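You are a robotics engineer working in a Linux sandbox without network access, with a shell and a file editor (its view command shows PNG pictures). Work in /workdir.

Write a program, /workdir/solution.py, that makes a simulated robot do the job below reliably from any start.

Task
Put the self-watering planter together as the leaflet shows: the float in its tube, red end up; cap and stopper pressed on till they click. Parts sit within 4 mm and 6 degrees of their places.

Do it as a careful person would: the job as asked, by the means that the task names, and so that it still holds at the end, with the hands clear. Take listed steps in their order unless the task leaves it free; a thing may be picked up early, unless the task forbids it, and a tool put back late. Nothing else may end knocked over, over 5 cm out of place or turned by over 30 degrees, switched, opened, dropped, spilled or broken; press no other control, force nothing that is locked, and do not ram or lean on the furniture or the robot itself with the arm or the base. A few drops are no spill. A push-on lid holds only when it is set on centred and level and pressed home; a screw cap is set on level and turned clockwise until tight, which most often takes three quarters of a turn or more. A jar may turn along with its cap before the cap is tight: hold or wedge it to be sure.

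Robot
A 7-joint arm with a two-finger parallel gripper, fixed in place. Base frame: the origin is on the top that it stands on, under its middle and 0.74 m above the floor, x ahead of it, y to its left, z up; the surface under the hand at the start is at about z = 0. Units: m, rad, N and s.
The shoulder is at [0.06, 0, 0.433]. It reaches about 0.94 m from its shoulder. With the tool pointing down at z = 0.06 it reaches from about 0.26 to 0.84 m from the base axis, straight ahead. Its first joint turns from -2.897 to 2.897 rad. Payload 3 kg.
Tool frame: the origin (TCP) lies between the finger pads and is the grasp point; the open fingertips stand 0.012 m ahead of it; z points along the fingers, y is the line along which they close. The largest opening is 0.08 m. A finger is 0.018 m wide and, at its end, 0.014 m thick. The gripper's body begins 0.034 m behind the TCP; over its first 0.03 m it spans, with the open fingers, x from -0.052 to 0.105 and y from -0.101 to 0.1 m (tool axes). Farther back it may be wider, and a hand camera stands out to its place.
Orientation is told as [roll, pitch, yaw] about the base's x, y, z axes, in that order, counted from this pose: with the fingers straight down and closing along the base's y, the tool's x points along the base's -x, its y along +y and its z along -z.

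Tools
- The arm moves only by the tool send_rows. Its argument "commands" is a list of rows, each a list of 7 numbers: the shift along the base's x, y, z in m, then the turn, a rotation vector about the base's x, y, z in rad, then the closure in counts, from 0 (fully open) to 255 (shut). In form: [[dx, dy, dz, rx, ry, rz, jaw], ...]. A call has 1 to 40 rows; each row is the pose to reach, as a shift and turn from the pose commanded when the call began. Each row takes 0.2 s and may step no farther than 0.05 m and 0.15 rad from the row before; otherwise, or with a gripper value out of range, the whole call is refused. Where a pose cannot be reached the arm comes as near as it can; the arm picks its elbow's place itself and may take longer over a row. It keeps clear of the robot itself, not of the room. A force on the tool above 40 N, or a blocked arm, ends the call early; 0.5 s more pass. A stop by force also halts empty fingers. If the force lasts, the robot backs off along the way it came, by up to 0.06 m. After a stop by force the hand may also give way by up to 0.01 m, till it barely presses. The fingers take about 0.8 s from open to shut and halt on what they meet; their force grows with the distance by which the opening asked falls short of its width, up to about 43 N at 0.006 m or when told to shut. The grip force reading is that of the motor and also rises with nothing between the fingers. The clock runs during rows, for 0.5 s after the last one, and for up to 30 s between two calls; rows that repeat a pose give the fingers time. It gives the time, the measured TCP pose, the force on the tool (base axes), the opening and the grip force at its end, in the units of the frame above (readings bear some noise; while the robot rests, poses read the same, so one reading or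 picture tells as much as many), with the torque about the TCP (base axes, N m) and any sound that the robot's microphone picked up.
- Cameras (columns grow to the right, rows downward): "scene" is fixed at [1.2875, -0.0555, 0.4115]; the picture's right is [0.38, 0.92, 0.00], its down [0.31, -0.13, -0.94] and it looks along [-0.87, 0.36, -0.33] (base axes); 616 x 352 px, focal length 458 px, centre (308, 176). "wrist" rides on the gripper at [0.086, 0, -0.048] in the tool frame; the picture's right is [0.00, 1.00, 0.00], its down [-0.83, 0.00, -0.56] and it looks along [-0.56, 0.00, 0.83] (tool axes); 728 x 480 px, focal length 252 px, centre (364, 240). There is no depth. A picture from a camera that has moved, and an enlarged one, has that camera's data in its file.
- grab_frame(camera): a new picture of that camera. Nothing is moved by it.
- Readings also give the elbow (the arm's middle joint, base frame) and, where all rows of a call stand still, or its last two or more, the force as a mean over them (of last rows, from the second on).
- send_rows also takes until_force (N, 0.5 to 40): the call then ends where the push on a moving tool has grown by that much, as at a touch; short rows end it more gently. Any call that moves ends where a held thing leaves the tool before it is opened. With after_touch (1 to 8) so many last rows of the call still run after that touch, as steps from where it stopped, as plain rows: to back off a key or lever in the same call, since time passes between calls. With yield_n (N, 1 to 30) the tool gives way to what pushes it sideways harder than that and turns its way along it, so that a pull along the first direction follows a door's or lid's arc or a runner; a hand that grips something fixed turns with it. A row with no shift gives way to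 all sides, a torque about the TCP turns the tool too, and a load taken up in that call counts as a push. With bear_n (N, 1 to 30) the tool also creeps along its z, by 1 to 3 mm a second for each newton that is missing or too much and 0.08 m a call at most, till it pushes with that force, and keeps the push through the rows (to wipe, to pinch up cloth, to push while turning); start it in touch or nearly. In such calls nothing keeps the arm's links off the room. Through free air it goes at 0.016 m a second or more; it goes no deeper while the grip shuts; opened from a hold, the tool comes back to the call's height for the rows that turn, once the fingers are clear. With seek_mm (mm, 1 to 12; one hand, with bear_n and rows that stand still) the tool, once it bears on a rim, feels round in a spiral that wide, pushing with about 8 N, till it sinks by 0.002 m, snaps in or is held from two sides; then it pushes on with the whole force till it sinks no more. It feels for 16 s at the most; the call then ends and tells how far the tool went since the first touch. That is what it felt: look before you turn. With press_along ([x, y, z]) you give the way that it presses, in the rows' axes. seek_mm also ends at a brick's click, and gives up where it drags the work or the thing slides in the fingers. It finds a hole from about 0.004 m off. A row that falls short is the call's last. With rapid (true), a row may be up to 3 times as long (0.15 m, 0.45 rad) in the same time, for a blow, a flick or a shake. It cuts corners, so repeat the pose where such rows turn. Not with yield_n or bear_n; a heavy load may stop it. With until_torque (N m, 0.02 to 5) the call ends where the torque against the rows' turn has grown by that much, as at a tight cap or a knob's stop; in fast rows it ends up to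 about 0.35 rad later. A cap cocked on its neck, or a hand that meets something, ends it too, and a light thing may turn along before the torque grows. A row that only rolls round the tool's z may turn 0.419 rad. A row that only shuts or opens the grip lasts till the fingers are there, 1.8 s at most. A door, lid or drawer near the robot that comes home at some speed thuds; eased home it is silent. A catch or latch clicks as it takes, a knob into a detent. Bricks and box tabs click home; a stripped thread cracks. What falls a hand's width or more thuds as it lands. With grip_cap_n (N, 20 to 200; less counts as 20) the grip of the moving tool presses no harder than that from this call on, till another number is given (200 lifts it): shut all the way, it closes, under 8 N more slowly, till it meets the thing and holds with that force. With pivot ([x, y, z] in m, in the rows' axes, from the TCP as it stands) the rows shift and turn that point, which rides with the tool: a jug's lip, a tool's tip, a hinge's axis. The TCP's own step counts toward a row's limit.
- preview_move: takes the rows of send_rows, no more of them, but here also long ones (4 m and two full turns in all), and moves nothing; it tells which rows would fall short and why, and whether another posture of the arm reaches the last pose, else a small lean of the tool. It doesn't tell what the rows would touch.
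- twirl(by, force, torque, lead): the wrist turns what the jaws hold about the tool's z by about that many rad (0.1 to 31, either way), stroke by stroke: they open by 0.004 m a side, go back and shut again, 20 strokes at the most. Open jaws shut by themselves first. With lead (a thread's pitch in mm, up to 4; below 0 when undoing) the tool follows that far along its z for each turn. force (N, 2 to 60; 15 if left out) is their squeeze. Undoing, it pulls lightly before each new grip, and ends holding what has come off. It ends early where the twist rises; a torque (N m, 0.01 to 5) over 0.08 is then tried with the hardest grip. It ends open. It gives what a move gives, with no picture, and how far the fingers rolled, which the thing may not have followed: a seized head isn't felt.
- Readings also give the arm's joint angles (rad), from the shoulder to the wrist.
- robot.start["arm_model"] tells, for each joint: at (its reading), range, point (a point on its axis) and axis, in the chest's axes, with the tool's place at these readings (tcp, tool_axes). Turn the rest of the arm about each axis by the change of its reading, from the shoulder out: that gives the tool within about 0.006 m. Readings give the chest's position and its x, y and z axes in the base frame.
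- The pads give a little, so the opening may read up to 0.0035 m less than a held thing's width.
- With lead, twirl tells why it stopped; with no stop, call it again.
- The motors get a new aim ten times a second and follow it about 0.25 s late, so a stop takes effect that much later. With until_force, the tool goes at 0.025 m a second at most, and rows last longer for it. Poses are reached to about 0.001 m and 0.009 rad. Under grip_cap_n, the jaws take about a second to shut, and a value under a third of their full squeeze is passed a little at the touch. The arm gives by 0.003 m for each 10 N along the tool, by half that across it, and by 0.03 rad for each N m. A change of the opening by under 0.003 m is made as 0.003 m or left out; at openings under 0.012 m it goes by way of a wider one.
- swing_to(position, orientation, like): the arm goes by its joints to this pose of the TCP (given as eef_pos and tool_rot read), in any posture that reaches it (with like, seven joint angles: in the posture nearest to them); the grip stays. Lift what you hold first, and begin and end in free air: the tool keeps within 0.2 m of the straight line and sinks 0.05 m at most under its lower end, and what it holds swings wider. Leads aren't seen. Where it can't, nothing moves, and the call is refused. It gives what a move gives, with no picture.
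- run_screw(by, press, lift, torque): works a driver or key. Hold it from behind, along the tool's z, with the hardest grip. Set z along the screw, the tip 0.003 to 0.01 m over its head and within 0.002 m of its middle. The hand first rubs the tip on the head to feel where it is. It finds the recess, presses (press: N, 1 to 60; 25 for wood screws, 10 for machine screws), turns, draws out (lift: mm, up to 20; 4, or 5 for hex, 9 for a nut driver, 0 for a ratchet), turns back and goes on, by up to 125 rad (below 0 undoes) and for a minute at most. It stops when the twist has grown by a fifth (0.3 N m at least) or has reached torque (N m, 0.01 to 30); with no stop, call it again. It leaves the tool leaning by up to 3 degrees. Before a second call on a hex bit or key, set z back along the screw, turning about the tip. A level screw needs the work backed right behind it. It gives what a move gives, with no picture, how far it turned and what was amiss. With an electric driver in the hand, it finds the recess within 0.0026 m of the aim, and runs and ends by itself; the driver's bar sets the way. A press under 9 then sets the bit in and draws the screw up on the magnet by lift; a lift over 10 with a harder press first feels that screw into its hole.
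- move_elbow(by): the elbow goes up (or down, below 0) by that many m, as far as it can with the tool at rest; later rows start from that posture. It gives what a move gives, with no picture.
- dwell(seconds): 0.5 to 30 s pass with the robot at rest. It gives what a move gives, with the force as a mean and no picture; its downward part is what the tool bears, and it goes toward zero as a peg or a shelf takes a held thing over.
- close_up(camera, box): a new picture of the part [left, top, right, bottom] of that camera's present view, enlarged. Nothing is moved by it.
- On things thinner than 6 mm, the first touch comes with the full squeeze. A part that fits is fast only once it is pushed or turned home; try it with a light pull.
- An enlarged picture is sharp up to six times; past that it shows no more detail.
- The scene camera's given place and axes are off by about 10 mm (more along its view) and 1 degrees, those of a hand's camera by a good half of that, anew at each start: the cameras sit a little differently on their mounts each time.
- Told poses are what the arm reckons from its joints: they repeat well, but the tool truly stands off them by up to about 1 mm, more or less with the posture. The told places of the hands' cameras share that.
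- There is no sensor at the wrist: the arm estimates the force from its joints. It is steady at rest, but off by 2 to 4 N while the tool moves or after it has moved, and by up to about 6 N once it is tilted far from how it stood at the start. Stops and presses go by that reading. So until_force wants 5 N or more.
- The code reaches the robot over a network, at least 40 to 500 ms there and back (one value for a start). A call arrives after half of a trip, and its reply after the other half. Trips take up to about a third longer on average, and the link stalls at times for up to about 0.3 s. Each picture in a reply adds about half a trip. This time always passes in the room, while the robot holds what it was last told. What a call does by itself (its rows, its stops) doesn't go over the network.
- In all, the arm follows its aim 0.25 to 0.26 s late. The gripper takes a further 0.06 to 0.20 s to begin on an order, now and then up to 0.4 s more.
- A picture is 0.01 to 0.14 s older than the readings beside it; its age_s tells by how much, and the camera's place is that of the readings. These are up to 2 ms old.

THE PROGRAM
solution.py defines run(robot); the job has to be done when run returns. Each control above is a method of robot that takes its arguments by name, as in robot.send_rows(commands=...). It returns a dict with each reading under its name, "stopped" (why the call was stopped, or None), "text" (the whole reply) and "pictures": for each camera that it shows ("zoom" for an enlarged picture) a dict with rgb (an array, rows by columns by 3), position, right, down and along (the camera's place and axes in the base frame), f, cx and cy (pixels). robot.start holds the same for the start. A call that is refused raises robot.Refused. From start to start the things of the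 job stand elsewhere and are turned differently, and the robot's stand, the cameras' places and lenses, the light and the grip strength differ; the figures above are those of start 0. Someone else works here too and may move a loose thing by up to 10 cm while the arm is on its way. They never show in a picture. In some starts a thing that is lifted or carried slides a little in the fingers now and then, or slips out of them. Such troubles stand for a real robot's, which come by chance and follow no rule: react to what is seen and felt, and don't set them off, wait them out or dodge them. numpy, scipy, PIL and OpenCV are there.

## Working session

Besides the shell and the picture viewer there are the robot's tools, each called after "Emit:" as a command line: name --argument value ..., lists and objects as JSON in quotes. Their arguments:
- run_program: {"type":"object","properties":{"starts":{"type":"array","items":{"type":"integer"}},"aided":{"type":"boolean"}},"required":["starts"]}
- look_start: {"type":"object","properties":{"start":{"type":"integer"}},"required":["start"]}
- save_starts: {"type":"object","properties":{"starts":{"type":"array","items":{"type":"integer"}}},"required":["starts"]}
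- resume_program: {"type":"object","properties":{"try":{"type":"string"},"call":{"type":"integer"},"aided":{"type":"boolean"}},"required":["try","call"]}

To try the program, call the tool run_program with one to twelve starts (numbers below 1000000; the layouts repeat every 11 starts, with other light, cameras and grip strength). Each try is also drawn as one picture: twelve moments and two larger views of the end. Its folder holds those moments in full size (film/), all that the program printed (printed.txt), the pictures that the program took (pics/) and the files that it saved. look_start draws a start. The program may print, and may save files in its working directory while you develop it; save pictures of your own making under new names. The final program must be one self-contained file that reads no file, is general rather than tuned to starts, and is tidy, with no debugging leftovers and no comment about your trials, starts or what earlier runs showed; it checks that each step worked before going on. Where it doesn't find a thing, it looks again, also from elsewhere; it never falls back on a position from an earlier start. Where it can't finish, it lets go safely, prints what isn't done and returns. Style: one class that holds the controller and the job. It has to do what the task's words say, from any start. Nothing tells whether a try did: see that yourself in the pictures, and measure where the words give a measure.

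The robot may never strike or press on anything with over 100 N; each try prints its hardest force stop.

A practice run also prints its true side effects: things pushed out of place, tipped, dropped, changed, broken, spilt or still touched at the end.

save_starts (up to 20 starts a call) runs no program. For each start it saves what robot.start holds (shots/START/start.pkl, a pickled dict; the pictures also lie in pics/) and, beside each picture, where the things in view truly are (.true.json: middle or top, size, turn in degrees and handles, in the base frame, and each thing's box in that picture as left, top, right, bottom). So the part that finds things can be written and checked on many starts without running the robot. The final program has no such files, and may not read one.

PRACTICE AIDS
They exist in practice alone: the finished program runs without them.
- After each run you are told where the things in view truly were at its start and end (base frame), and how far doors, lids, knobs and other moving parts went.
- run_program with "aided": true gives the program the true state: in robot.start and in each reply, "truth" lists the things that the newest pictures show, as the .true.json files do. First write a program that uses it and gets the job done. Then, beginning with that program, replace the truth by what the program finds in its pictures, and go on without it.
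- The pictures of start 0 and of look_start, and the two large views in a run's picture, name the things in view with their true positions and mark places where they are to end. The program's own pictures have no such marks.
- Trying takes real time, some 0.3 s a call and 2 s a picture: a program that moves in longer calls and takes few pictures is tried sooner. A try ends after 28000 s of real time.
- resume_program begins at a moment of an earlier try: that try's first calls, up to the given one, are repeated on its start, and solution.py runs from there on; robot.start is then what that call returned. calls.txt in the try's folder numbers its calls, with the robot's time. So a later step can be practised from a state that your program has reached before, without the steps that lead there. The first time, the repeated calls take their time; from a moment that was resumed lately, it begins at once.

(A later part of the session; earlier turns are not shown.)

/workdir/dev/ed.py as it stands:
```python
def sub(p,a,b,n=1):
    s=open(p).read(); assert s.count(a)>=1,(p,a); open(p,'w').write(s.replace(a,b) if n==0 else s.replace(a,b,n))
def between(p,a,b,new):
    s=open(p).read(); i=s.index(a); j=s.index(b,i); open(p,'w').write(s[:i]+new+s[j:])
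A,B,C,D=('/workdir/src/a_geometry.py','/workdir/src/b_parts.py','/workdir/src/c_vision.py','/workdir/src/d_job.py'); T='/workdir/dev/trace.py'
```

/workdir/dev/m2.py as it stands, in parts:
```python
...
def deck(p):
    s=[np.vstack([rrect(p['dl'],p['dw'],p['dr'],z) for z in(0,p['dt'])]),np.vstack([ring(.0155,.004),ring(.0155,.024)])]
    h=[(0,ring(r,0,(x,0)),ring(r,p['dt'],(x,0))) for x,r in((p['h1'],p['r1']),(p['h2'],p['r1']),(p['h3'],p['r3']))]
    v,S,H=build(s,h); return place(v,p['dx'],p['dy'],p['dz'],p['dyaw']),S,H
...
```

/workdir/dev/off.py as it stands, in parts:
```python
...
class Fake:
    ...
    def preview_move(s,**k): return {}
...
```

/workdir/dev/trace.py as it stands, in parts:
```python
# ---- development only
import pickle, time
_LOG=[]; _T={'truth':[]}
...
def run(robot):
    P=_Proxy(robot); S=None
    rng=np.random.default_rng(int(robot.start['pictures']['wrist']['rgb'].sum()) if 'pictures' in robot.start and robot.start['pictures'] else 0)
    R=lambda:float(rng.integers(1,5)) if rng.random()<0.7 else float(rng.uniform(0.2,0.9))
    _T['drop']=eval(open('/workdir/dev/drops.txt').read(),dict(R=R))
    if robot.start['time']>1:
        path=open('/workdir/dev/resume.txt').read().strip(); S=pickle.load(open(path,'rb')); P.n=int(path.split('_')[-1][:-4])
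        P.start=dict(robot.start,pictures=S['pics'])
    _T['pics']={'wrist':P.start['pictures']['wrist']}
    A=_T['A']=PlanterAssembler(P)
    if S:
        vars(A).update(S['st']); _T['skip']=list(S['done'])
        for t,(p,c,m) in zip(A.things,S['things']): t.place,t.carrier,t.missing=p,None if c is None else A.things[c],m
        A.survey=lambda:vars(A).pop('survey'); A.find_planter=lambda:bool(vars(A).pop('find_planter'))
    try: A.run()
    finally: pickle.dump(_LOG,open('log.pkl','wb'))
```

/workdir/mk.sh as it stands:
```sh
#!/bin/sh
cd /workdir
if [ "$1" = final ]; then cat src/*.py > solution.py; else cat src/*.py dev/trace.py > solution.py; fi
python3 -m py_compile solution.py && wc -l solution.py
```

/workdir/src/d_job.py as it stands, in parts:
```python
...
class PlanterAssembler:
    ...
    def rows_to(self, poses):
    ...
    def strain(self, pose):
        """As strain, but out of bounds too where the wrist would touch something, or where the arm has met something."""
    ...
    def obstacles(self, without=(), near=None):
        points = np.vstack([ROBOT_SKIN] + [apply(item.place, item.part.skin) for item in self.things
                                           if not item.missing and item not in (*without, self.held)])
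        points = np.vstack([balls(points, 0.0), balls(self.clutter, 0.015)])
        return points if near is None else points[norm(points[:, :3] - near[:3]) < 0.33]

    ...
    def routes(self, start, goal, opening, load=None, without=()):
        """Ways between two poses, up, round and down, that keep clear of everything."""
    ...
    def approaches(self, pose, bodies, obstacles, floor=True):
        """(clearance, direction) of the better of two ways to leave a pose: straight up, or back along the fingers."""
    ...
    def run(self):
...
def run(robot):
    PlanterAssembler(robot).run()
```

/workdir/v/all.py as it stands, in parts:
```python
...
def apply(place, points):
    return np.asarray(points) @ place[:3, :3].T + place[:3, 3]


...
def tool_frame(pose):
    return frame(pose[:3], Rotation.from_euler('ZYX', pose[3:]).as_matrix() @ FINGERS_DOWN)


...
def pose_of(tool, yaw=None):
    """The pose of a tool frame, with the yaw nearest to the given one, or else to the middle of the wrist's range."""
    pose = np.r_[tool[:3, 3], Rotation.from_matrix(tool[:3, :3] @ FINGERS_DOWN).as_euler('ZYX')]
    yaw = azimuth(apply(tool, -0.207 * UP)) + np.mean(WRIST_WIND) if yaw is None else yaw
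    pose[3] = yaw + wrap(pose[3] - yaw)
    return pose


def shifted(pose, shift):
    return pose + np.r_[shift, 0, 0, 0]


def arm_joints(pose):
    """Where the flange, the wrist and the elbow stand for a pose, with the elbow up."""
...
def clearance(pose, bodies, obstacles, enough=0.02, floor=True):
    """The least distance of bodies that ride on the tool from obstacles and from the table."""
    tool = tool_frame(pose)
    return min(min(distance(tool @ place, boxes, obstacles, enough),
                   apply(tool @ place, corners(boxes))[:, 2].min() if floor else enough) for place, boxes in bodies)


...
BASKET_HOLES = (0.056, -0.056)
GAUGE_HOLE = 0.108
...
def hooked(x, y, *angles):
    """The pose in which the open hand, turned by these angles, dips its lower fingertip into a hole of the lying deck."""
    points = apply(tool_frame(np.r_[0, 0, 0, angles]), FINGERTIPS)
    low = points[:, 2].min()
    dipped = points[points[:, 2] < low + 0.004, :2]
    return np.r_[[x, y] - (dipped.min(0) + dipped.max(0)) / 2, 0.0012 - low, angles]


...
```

```bash
cd /workdir; python3 - <<'E'
exec(open('dev/ed.py').read())
sub(T,"    try: A.run()\n","    if S and os.path.exists('/workdir/dev/exp.py'): A.run=lambda:exec(open('/workdir/dev/exp.py').read(),dict(globals(),A=A))\n    try: A.run()\n")
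sub(T,"import pickle, time","import pickle, time, os")
E
cat > dev/exp.py <<'E'
A.home=dict(position=[0.4839,0.0168,0.2615],orientation=[0,0,0],like=[0.054,-0.054,-0.016,2.646,-0.002,0.55,0.044])
place,bodies,others=A.deck.place,A.bodies(0.08),A.obstacles([A.deck])
for hole in (GAUGE_HOLE,BASKET_HOLES[0]):
  for c in itertools.product(range(0,52),range(-4,5),(-6,-5,-4,-3,3,4,5,6)):
    pose=pose_of(tool_frame(hooked(*apply(place,[hole,0,0])[:2],*0.12*np.array(c))))
    if A.strain(pose)>1 or clearance(pose,bodies,others[:0])<0.001: continue
    room,way=A.approaches(pose,bodies,others,False)
    if room<0.007: continue
    hover=shifted(pose,0.055*way); out=''
    for route in A.routes(A.pose,hover,0.08):
        r=robot_r=A.robot._r.preview_move(commands=A.rows_to([*route,pose])).get('would fall short')
        out+=' ok' if not r else ' %d'%(int(r.split()[1].strip(','))-len(route))+('b' if 'body' in r else 'j')
        if not r: break
    print(hole,pose[3:].round(2),'room %.0f strain %.1f'%(room*1e3,A.strain(pose)),arm_joints(pose)[1].round(2),out)
E
ls runs/034_start30/*.pkl; echo /workdir/runs/034_start30/state_31.pkl > dev/resume.txt; ./mk.sh
```

```text
runs/034_start30/log.pkl
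runs/034_start30/state_31.pkl
2030 solution.py
```

Emit:
resume_program --try "034_start30" --call 31 --aided true

```text
start 30: the program ran to its end; ended at 201 s after 199 calls; force stops 0; side effects: none; picture: runs/035_start30/film.png
truly, at the start (base frame, m): planter trough middle [0.016, 0.448, 0.035], turned 28.0 degrees; planter deck middle [-0.226, 0.197, 0.012], turned 66.0 degrees; gauge tube middle [0.219, 0.552, 0.061], turned 45.0 degrees; gauge float middle [0.262, 0.594, 0.053], turned 45.0 degrees; net basket middle [0.155, 0.601, 0.032], turned 45.0 degrees; seedling plug middle [0.254, 0.7, 0.056], turned 45.0 degrees; net basket middle [0.206, 0.652, 0.032], turned 45.0 degrees; seedling plug middle [0.299, 0.745, 0.056], turned 45.0 degrees; filler stopper middle [0.353, 0.686, 0.021], turned 45.0 degrees; gauge cap middle [0.307, 0.64, 0.016], turned 45.0 degrees; yellow t-shirt middle [-0.058, 0.66, 0.032], its own corners (two of the hem, then the upper outer ends) [[0.001, 0.608, 0.001], [-0.056, 0.652, 0.001], [-0.024, 0.765, 0.001], [-0.074, 0.567, 0.001]], the middle of its top edge [-0.102, 0.735, 0.005], 20% lying open
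truly, at the end (base frame, m): planter trough middle [0.016, 0.448, 0.035], turned 28.0 degrees; planter deck middle [-0.226, 0.197, 0.012], turned 66.0 degrees; gauge tube middle [0.219, 0.552, 0.061], turned 45.0 degrees; gauge float middle [0.262, 0.594, 0.053], turned 45.0 degrees; net basket middle [0.155, 0.601, 0.032], turned 45.0 degrees; seedling plug middle [0.254, 0.7, 0.056], turned 45.0 degrees; net basket middle [0.206, 0.652, 0.032], turned 45.0 degrees; seedling plug middle [0.299, 0.745, 0.056], turned 45.0 degrees; filler stopper middle [0.353, 0.686, 0.021], turned 45.0 degrees; gauge cap middle [0.307, 0.64, 0.016], turned 45.0 degrees; yellow t-shirt middle [-0.058, 0.66, 0.032], its own corners (two of the hem, then the upper outer ends) [[0.001, 0.608, 0.001], [-0.056, 0.652, 0.001], [-0.024, 0.765, 0.001], [-0.074, 0.567, 0.001]], the middle of its top edge [-0.102, 0.735, 0.005], 20% lying open; seedling board middle [0.251, 0.647, 0.018], turned 45.0 degrees; planter leaflet middle [-0.358, 0.409, 0.133], turned 52.0 degrees; tea towel middle [0.16, 0.875, 0.023], its own corners [[0.055, 0.785, 0.001], [0.213, 0.832, 0.001], [0.185, 1.002, 0.001], [0.082, 0.908, 0.012]], 23% lying open
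36] room 12 strain 0.9 [-0.11  0.25  0.23]  ok
0.108 [ 5.52  0.12 -0.48] room 8 strain 0.7 [-0.08  0.24  0.22] 
0.108 [ 5.64 -0.12 -0.6 ] room 8 strain 0.7 [-0.1   0.31  0.24]  ok
0.108 [ 5.64 -0.12 -0.48] room 9 strain 0.8 [-0.11  0.29  0.24]  ok
0.108 [ 5.64 -0.12 -0.36] room 10 strain 1.0 [-0.13  0.27  0.24]  ok
0.108 [ 5.64  0.   -0.48] room 12 strain 0.7 [-0.1   0.27  0.23]  ok
0.108 [ 5.64  0.   -0.36] room 8 strain 0.9 [-0.11  0.25  0.23]  ok
0.108 [ 5.76 -0.12 -0.6 ] room 9 strain 0.9 [-0.11  0.31  0.24]  ok
0.108 [ 5.76 -0.12 -0.48] room 12 strain 0.8 [-0.12  0.29  0.24]  ok
0.108 [ 5.76 -0.12 -0.36] room 7 strain 1.0 [-0.13  0.27  0.25]  ok
0.056 [1.32 0.48 0.36] room 9 strain 0.8 [-0.1   0.26  0.21]  ok
0.056 [1.44 0.36 0.36] room 9 strain 0.9 [-0.11  0.25  0.21]  ok
0.056 [1.44 0.48 0.36] room 12 strain 0.8 [-0.11  0.27  0.21]  ok
0.056 [1.44 0.48 0.48] room 7 strain 0.7 [-0.09  0.26  0.2 ]  ok
0.056 [ 4.44 -0.48 -0.36] room 7 strain 0.8 [-0.1   0.26  0.21]  ok
0.056 [ 4.56 -0.48 -0.6 ] room 9 strain 0.6 [-0.07  0.25  0.19]  ok
0.056 [ 4.56 -0.48 -0.48] room 11 strain 0.7 [-0.09  0.26  0.2 ]  ok
0.056 [ 4.56 -0.48 -0.36] room 12 strain 0.8 [-0.11  0.27  0.21]  ok
0.056 [ 4.56 -0.36 -0.36] room 10 strain 0.9 [-0.11  0.25  0.21]  ok
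0.056 [ 4.68 -0.48 -0.6 ] room 12 strain 0.6 [-0.08  0.26  0.2 ]  ok
0.056 [ 4.68 -0.48 -0.48] room 12 strain 0.7 [-0.09  0.27  0.21]  ok
0.056 [ 4.68 -0.48 -0.36] room 12 strain 0.8 [-0.11  0.28  0.22]  ok
0.056 [ 4.68 -0.36 -0.48] room 8 strain 0.8 [-0.1   0.25  0.21]  ok
0.056 [ 4.68 -0.36 -0.36] room 12 strain 1.0 [-0.12  0.25  0.22]  ok
0.056 [ 4.8  -0.48 -0.6 ] room 12 strain 0.6 [-0.08  0.27  0.2 ]  ok
0.056 [ 4.8  -0.48 -0.48] room 12 strain 0.7 [-0.1   0.28  0.21]  ok
0.056 [ 4.8  -0.48 -0.36] room 10 strain 0.8 [-0.12  0.28  0.22]  ok
0.056 [ 4.8  -0.36 -0.36] room 9 strain 1.0 [-0.12  0.26  0.22]  ok
0.056 [ 4.92 -0.48 -0.6 ] room 12 strain 0.6 [-0.09  0.29  0.21]  ok
0.056 [ 4.92 -0.48 -0.48] room 11 strain 0.7 [-0.11  0.29  0.22]  ok
0.056 [ 4.92 -0.48 -0.36] room 12 strain 0.9 [-0.13  0.29  0.22]  ok
0.056 [ 5.04 -0.48 -0.6 ] room 12 strain 0.6 [-0.1   0.3   0.21]  ok
0.056 [ 5.04 -0.48 -0.48] room 11 strain 0.8 [-0.12  0.29  0.22]  ok
0.056 [ 5.04 -0.48 -0.36] room 9 strain 0.9 [-0.14  0.29  0.23]  ok
0.056 [ 5.16 -0.48 -0.6 ] room 11 strain 0.7 [-0.11  0.3   0.21]  ok
0.056 [ 5.16 -0.48 -0.48] room 8 strain 0.8 [-0.13  0.3   0.22]  ok
0.056 [ 5.28 -0.48 -0.6 ] room 9 strain 0.7 [-0.12  0.31  0.22]  ok
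```

```bash
cd /workdir; ls; wc -l src/*.py; cat dev/exp.py; head -c 6000 runs/035_start30/printed.txt
```

```text
__pycache__
dev
mk.sh
mont.py
pics
runs
shots
solution.py
src
src_025
src_029
src_031
src_033
start0
v
   266 src/a_geometry.py
   240 src/b_parts.py
   453 src/c_vision.py
   957 src/d_job.py
  1916 total
A.home=dict(position=[0.4839,0.0168,0.2615],orientation=[0,0,0],like=[0.054,-0.054,-0.016,2.646,-0.002,0.55,0.044])
place,bodies,others=A.deck.place,A.bodies(0.08),A.obstacles([A.deck])
for hole in (GAUGE_HOLE,BASKET_HOLES[0]):
  for c in itertools.product(range(0,52),range(-4,5),(-6,-5,-4,-3,3,4,5,6)):
    pose=pose_of(tool_frame(hooked(*apply(place,[hole,0,0])[:2],*0.12*np.array(c))))
    if A.strain(pose)>1 or clearance(pose,bodies,others[:0])<0.001: continue
    room,way=A.approaches(pose,bodies,others,False)
    if room<0.007: continue
    hover=shifted(pose,0.055*way); out=''
    for route in A.routes(A.pose,hover,0.08):
        r=robot_r=A.robot._r.preview_move(commands=A.rows_to([*route,pose])).get('would fall short')
        out+=' ok' if not r else ' %d'%(int(r.split()[1].strip(','))-len(route))+('b' if 'body' in r else 'j')
        if not r: break
    print(hole,pose[3:].round(2),'room %.0f strain %.1f'%(room*1e3,A.strain(pose)),arm_joints(pose)[1].round(2),out)
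0.108 [ 0.48  0.12 -0.72] room 7 strain 0.8 [-0.16  0.35  0.26]  ok
0.108 [ 0.48  0.24 -0.72] room 10 strain 0.7 [-0.14  0.36  0.25]  ok
0.108 [ 0.48  0.48 -0.6 ] room 8 strain 0.3 [-0.09  0.35  0.24]  ok
0.108 [ 0.6   0.12 -0.72] room 11 strain 0.9 [-0.18  0.34  0.26]  ok
0.108 [ 0.6   0.24 -0.72] room 12 strain 0.8 [-0.16  0.36  0.26]  ok
0.108 [ 0.6   0.24 -0.6 ] room 8 strain 0.7 [-0.14  0.33  0.26]  ok
0.108 [ 0.6   0.24 -0.48] room 7 strain 0.7 [-0.12  0.31  0.26]  ok
0.108 [ 0.6   0.36 -0.6 ] room 11 strain 0.6 [-0.12  0.35  0.25]  ok
0.108 [ 0.6   0.36 -0.48] room 9 strain 0.6 [-0.1   0.32  0.25]  ok
0.108 [ 0.6   0.48 -0.6 ] room 12 strain 0.4 [-0.1   0.36  0.24]  ok
0.108 [ 0.6   0.48 -0.48] room 11 strain 0.4 [-0.08  0.33  0.24]  ok
0.108 [0.6  0.48 0.36] room 12 strain 0.5 [-0.06  0.24  0.18]  ok
0.108 [ 0.72  0.24 -0.72] room 12 strain 0.9 [-0.17  0.35  0.26]  ok
0.108 [ 0.72  0.24 -0.6 ] room 12 strain 0.8 [-0.15  0.33  0.26]  ok
0.108 [ 0.72  0.24 -0.48] room 12 strain 0.8 [-0.13  0.31  0.26]  ok
0.108 [0.72 0.24 0.36] room 8 strain 0.8 [-0.09  0.23  0.2 ]  0b 0b 0b 0b 0b 0b
0.108 [ 0.72  0.36 -0.6 ] room 12 strain 0.7 [-0.13  0.35  0.25]  ok
0.108 [ 0.72  0.36 -0.48] room 11 strain 0.6 [-0.12  0.32  0.25]  ok
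0.108 [0.72 0.36 0.36] room 12 strain 0.7 [-0.08  0.24  0.19]  ok
0.108 [ 0.72  0.48 -0.6 ] room 12 strain 0.5 [-0.12  0.36  0.25]  ok
0.108 [ 0.72  0.48 -0.48] room 12 strain 0.4 [-0.1   0.34  0.25]  ok
0.108 [0.72 0.48 0.36] room 12 strain 0.5 [-0.06  0.25  0.19]  ok
0.108 [0.72 0.48 0.48] room 9 strain 0.5 [-0.06  0.23  0.18]  ok
0.108 [ 0.84  0.24 -0.72] room 9 strain 1.0 [-0.19  0.35  0.26]  ok
0.108 [ 0.84  0.24 -0.6 ] room 12 strain 0.9 [-0.16  0.33  0.26]  ok
0.108 [0.84 0.24 0.36] room 12 strain 0.8 [-0.09  0.24  0.2 ]  1b 1b 1b ok
0.108 [ 0.84  0.36 -0.6 ] room 12 strain 0.8 [-0.15  0.35  0.26]  ok
0.108 [ 0.84  0.36 -0.48] room 10 strain 0.7 [-0.13  0.33  0.26]  ok
0.108 [0.84 0.36 0.36] room 12 strain 0.7 [-0.08  0.25  0.2 ]  ok
0.108 [0.84 0.36 0.48] room 11 strain 0.7 [-0.07  0.23  0.19]  1b 1b 1b ok
0.108 [ 0.84  0.48 -0.6 ] room 12 strain 0.6 [-0.13  0.37  0.25]  ok
0.108 [ 0.84  0.48 -0.48] room 12 strain 0.5 [-0.11  0.35  0.25]  ok
0.108 [ 0.84  0.48 -0.36] room 8 strain 0.5 [-0.09  0.32  0.24]  ok
0.108 [0.84 0.48 0.36] room 12 strain 0.5 [-0.07  0.27  0.19]  ok
0.108 [0.84 0.48 0.48] room 12 strain 0.5 [-0.06  0.25  0.18]  ok
0.108 [0.84 0.48 0.6 ] room 8 strain 0.5 [-0.05  0.23  0.17]  ok
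0.108 [0.96 0.12 0.36] room 11 strain 1.0 [-0.1   0.23  0.2 ]  0b 0b 0b -1b -1b -2b
0.108 [0.96 0.24 0.36] room 10 strain 0.8 [-0.09  0.24  0.2 ]  ok
0.108 [0.96 0.24 0.48] room 12 strain 0.8 [-0.08  0.23  0.19]  0b 0b 0b ok
0.108 [ 0.96  0.36 -0.6 ] room 12 strain 0.9 [-0.17  0.34  0.26]  ok
0.108 [0.96 0.36 0.36] room 11 strain 0.6 [-0.08  0.26  0.2 ]  ok
0.108 [0.96 0.36 0.48] room 12 strain 0.6 [-0.07  0.24  0.19]  ok
0.108 [0.96 0.36 0.6 ] room 10 strain 0.6 [-0.06  0.22  0.18]  ok
0.108 [ 0.96  0.48 -0.48] room 12 strain 0.6 [-0.13  0.35  0.25]  ok
0.108 [0.96 0.48 0.36] room 11 strain 0.5 [-0.07  0.28  0.2 ]  ok
0.108 [0.96 0.48 0.48] room 12 strain 0.4 [-0.06  0.26  0.19]  ok
0.108 [0.96 0.48 0.6 ] room 12 strain 0.4 [-0.05  0.24  0.18]  ok
0.108 [1.08 0.12 0.36] room 8 strain 1.0 [-0.1   0.23  0.2 ]  ok
0.108 [1.08 0.12 0.48] room 10 strain 0.9 [-0.09  0.22  0.19]  ok
0.108 [1.08 0.24 0.48] room 12 strain 0.7 [-0.08  0.24  0.2 ]  ok
0.108 [1.08 0.24 0.6 ] room 12 strain 0.7 [-0.07  0.22  0.18]  1b 1b 1b ok
0.108 [ 1.08  0.36 -0.6 ] room 11 strain 1.0 [-0.18  0.34  0.26]  ok
0.108 [1.08 0.36 0.48] room 12 strain 0.6 [-0.07  0.25  0.2 ]  ok
0.108 [1.08 0.36 0.6 ] room 12 strain 0.5 [-0.06  0.24  0.18]  ok
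0.108 [ 1.08  0.48 -0.48] room 12 strain 0.7 [-0.14  0.35  0.25]  ok
0.108 [1.08 0.48 0.48] room 10 strain 0.4 [-0.06  0.27  0.19]  ok
0.108 [1.08 0.48 0.6 ] room 10 strain 0.3 [-0.05  0.25  0.18]  ok
0.108 [1.2  0.12 0.48] room 7 strain 0.9 [-0.09  0.22  0.2 ]  ok
0.108 [1.2  0.24 0.48] room 12 strain 0.7 [-0.08  0.24  0.2 ]  ok
0.108 [1.2  0.36 0.48] room 11 strain 0.5 [-0.07  0.26  0.2 ]  ok
0.108 [1.2  0.36 0.6 ] room 11 strain 0.5 [-0.06  0.25  0.19]  ok
0.108 [ 1.2   0.48 -0.48] room 12 strain 0.8 [-0.16  0.35  0.25]  ok
0.108 [ 1.32  0.48 -0.48] room 7 strain 0.9 [-0.17  0.34  0.25]  ok
0.108 [ 1.32  0.48 -0.36] room 10 strain 0.8 [-0.15  0.34  0.25]  ok
0.108 [1.44 0.36 0.36] room 7 strain 0.6 [-0.1   0.29  0.22]  ok
0.108 [1.8  0.48 0.36] room 8 strain 0.6 [-0.12  0.33  0.23]  ok
0.108 [1.92 0.48 0.36] room 11 strain 0.7 [-0.13  0.33  0.23]  ok
0.108 [2.04 0.48 0.36] room 9 strain 0.7 [-0.14  0.34  0.24]  ok
0.108 [2.04 0.48 0.48] room 12 strain 0.6 [-0.12  0.34  0.23]  ok
0.108 [2.16 0.48 0.48] room 12 strain 0.6 [-0.13  0.35  0.23]  ok
0.108 [2.16 0.48 0.6 ] room 7 strain 0.5 [-0.11  0.36  0.22]  ok
0.108 [2.28 0.36 0.6 ] room 9 strain 0.5 [-0.11  0.34  0.23]  ok
0.108 [2.28 0.48 0.48] room 12 strain 0.7 [-0.14  0.35  0.24]  ok
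0.108 [2.28 0.48 0.6 ] room 12 strain 0.5 [-0.12  0.36  0.23]  ok
0.108 [2.4  0.24 0.6 ] room 7 strain 0.6 [-0.11  0.32  0.24]  ok
0.108 [2.4  0.36 0.6 ] room 11 strain 0.6 [-0.12  0.34  0.24]  ok
0.108 [2.4  0.48 0.48] room 11 strain 0.8 [-0.16  0.35  0.24]  ok
0.108 [2.4  0.48 0.6 ] room 12 strain 0.6 [-0.13  0.36  0.23]  ok
0.108 [2.52 0.24 0.6 ] room 11 strain 0.6 [-0.12  0.33  0.24]  ok
0.108 [2.52 0.36 0.48] room 9 strain 0.8 [-0.15  0.32  0.25]  ok
0.108 [2.52 0.36 0.6 ] room 12 strain 0.7 [-0.13  0.35  0.24]  ok
0.108 [2.52 0.48 0.48] room 12 strain 0.9 [-0.17  0.34  0.24]  ok
0.108 [2.52 0.48 0.6 ] room 12 strain 0.7 [-0.15  0.36  0.24]  ok
0.108 [2.64 0.12 0.6 ] room 12 strain 0.6 [-0.11  0.31  0.24]  ok
0.108 [2.64 0.24 0.48] room 7 strain 0.9 [-0.14  0.31  0.25]  ok
0.108 [2.64 0.24 0.6 ] room 12 strain 0.7 [-0.13  0.33  0.24]  ok
0.108 [2.64 0.24 0.72] room 7 strain 0.5 [-0.11  0.35  0.24]  ok
0.108 [2.64 0.36 0.48] room 12 strain 0.9 [-0.16  0.32  0.25]  ok
0.108 [2.64 0.36 0.6 ] room 12 strain 0.7 [-0.15 
```

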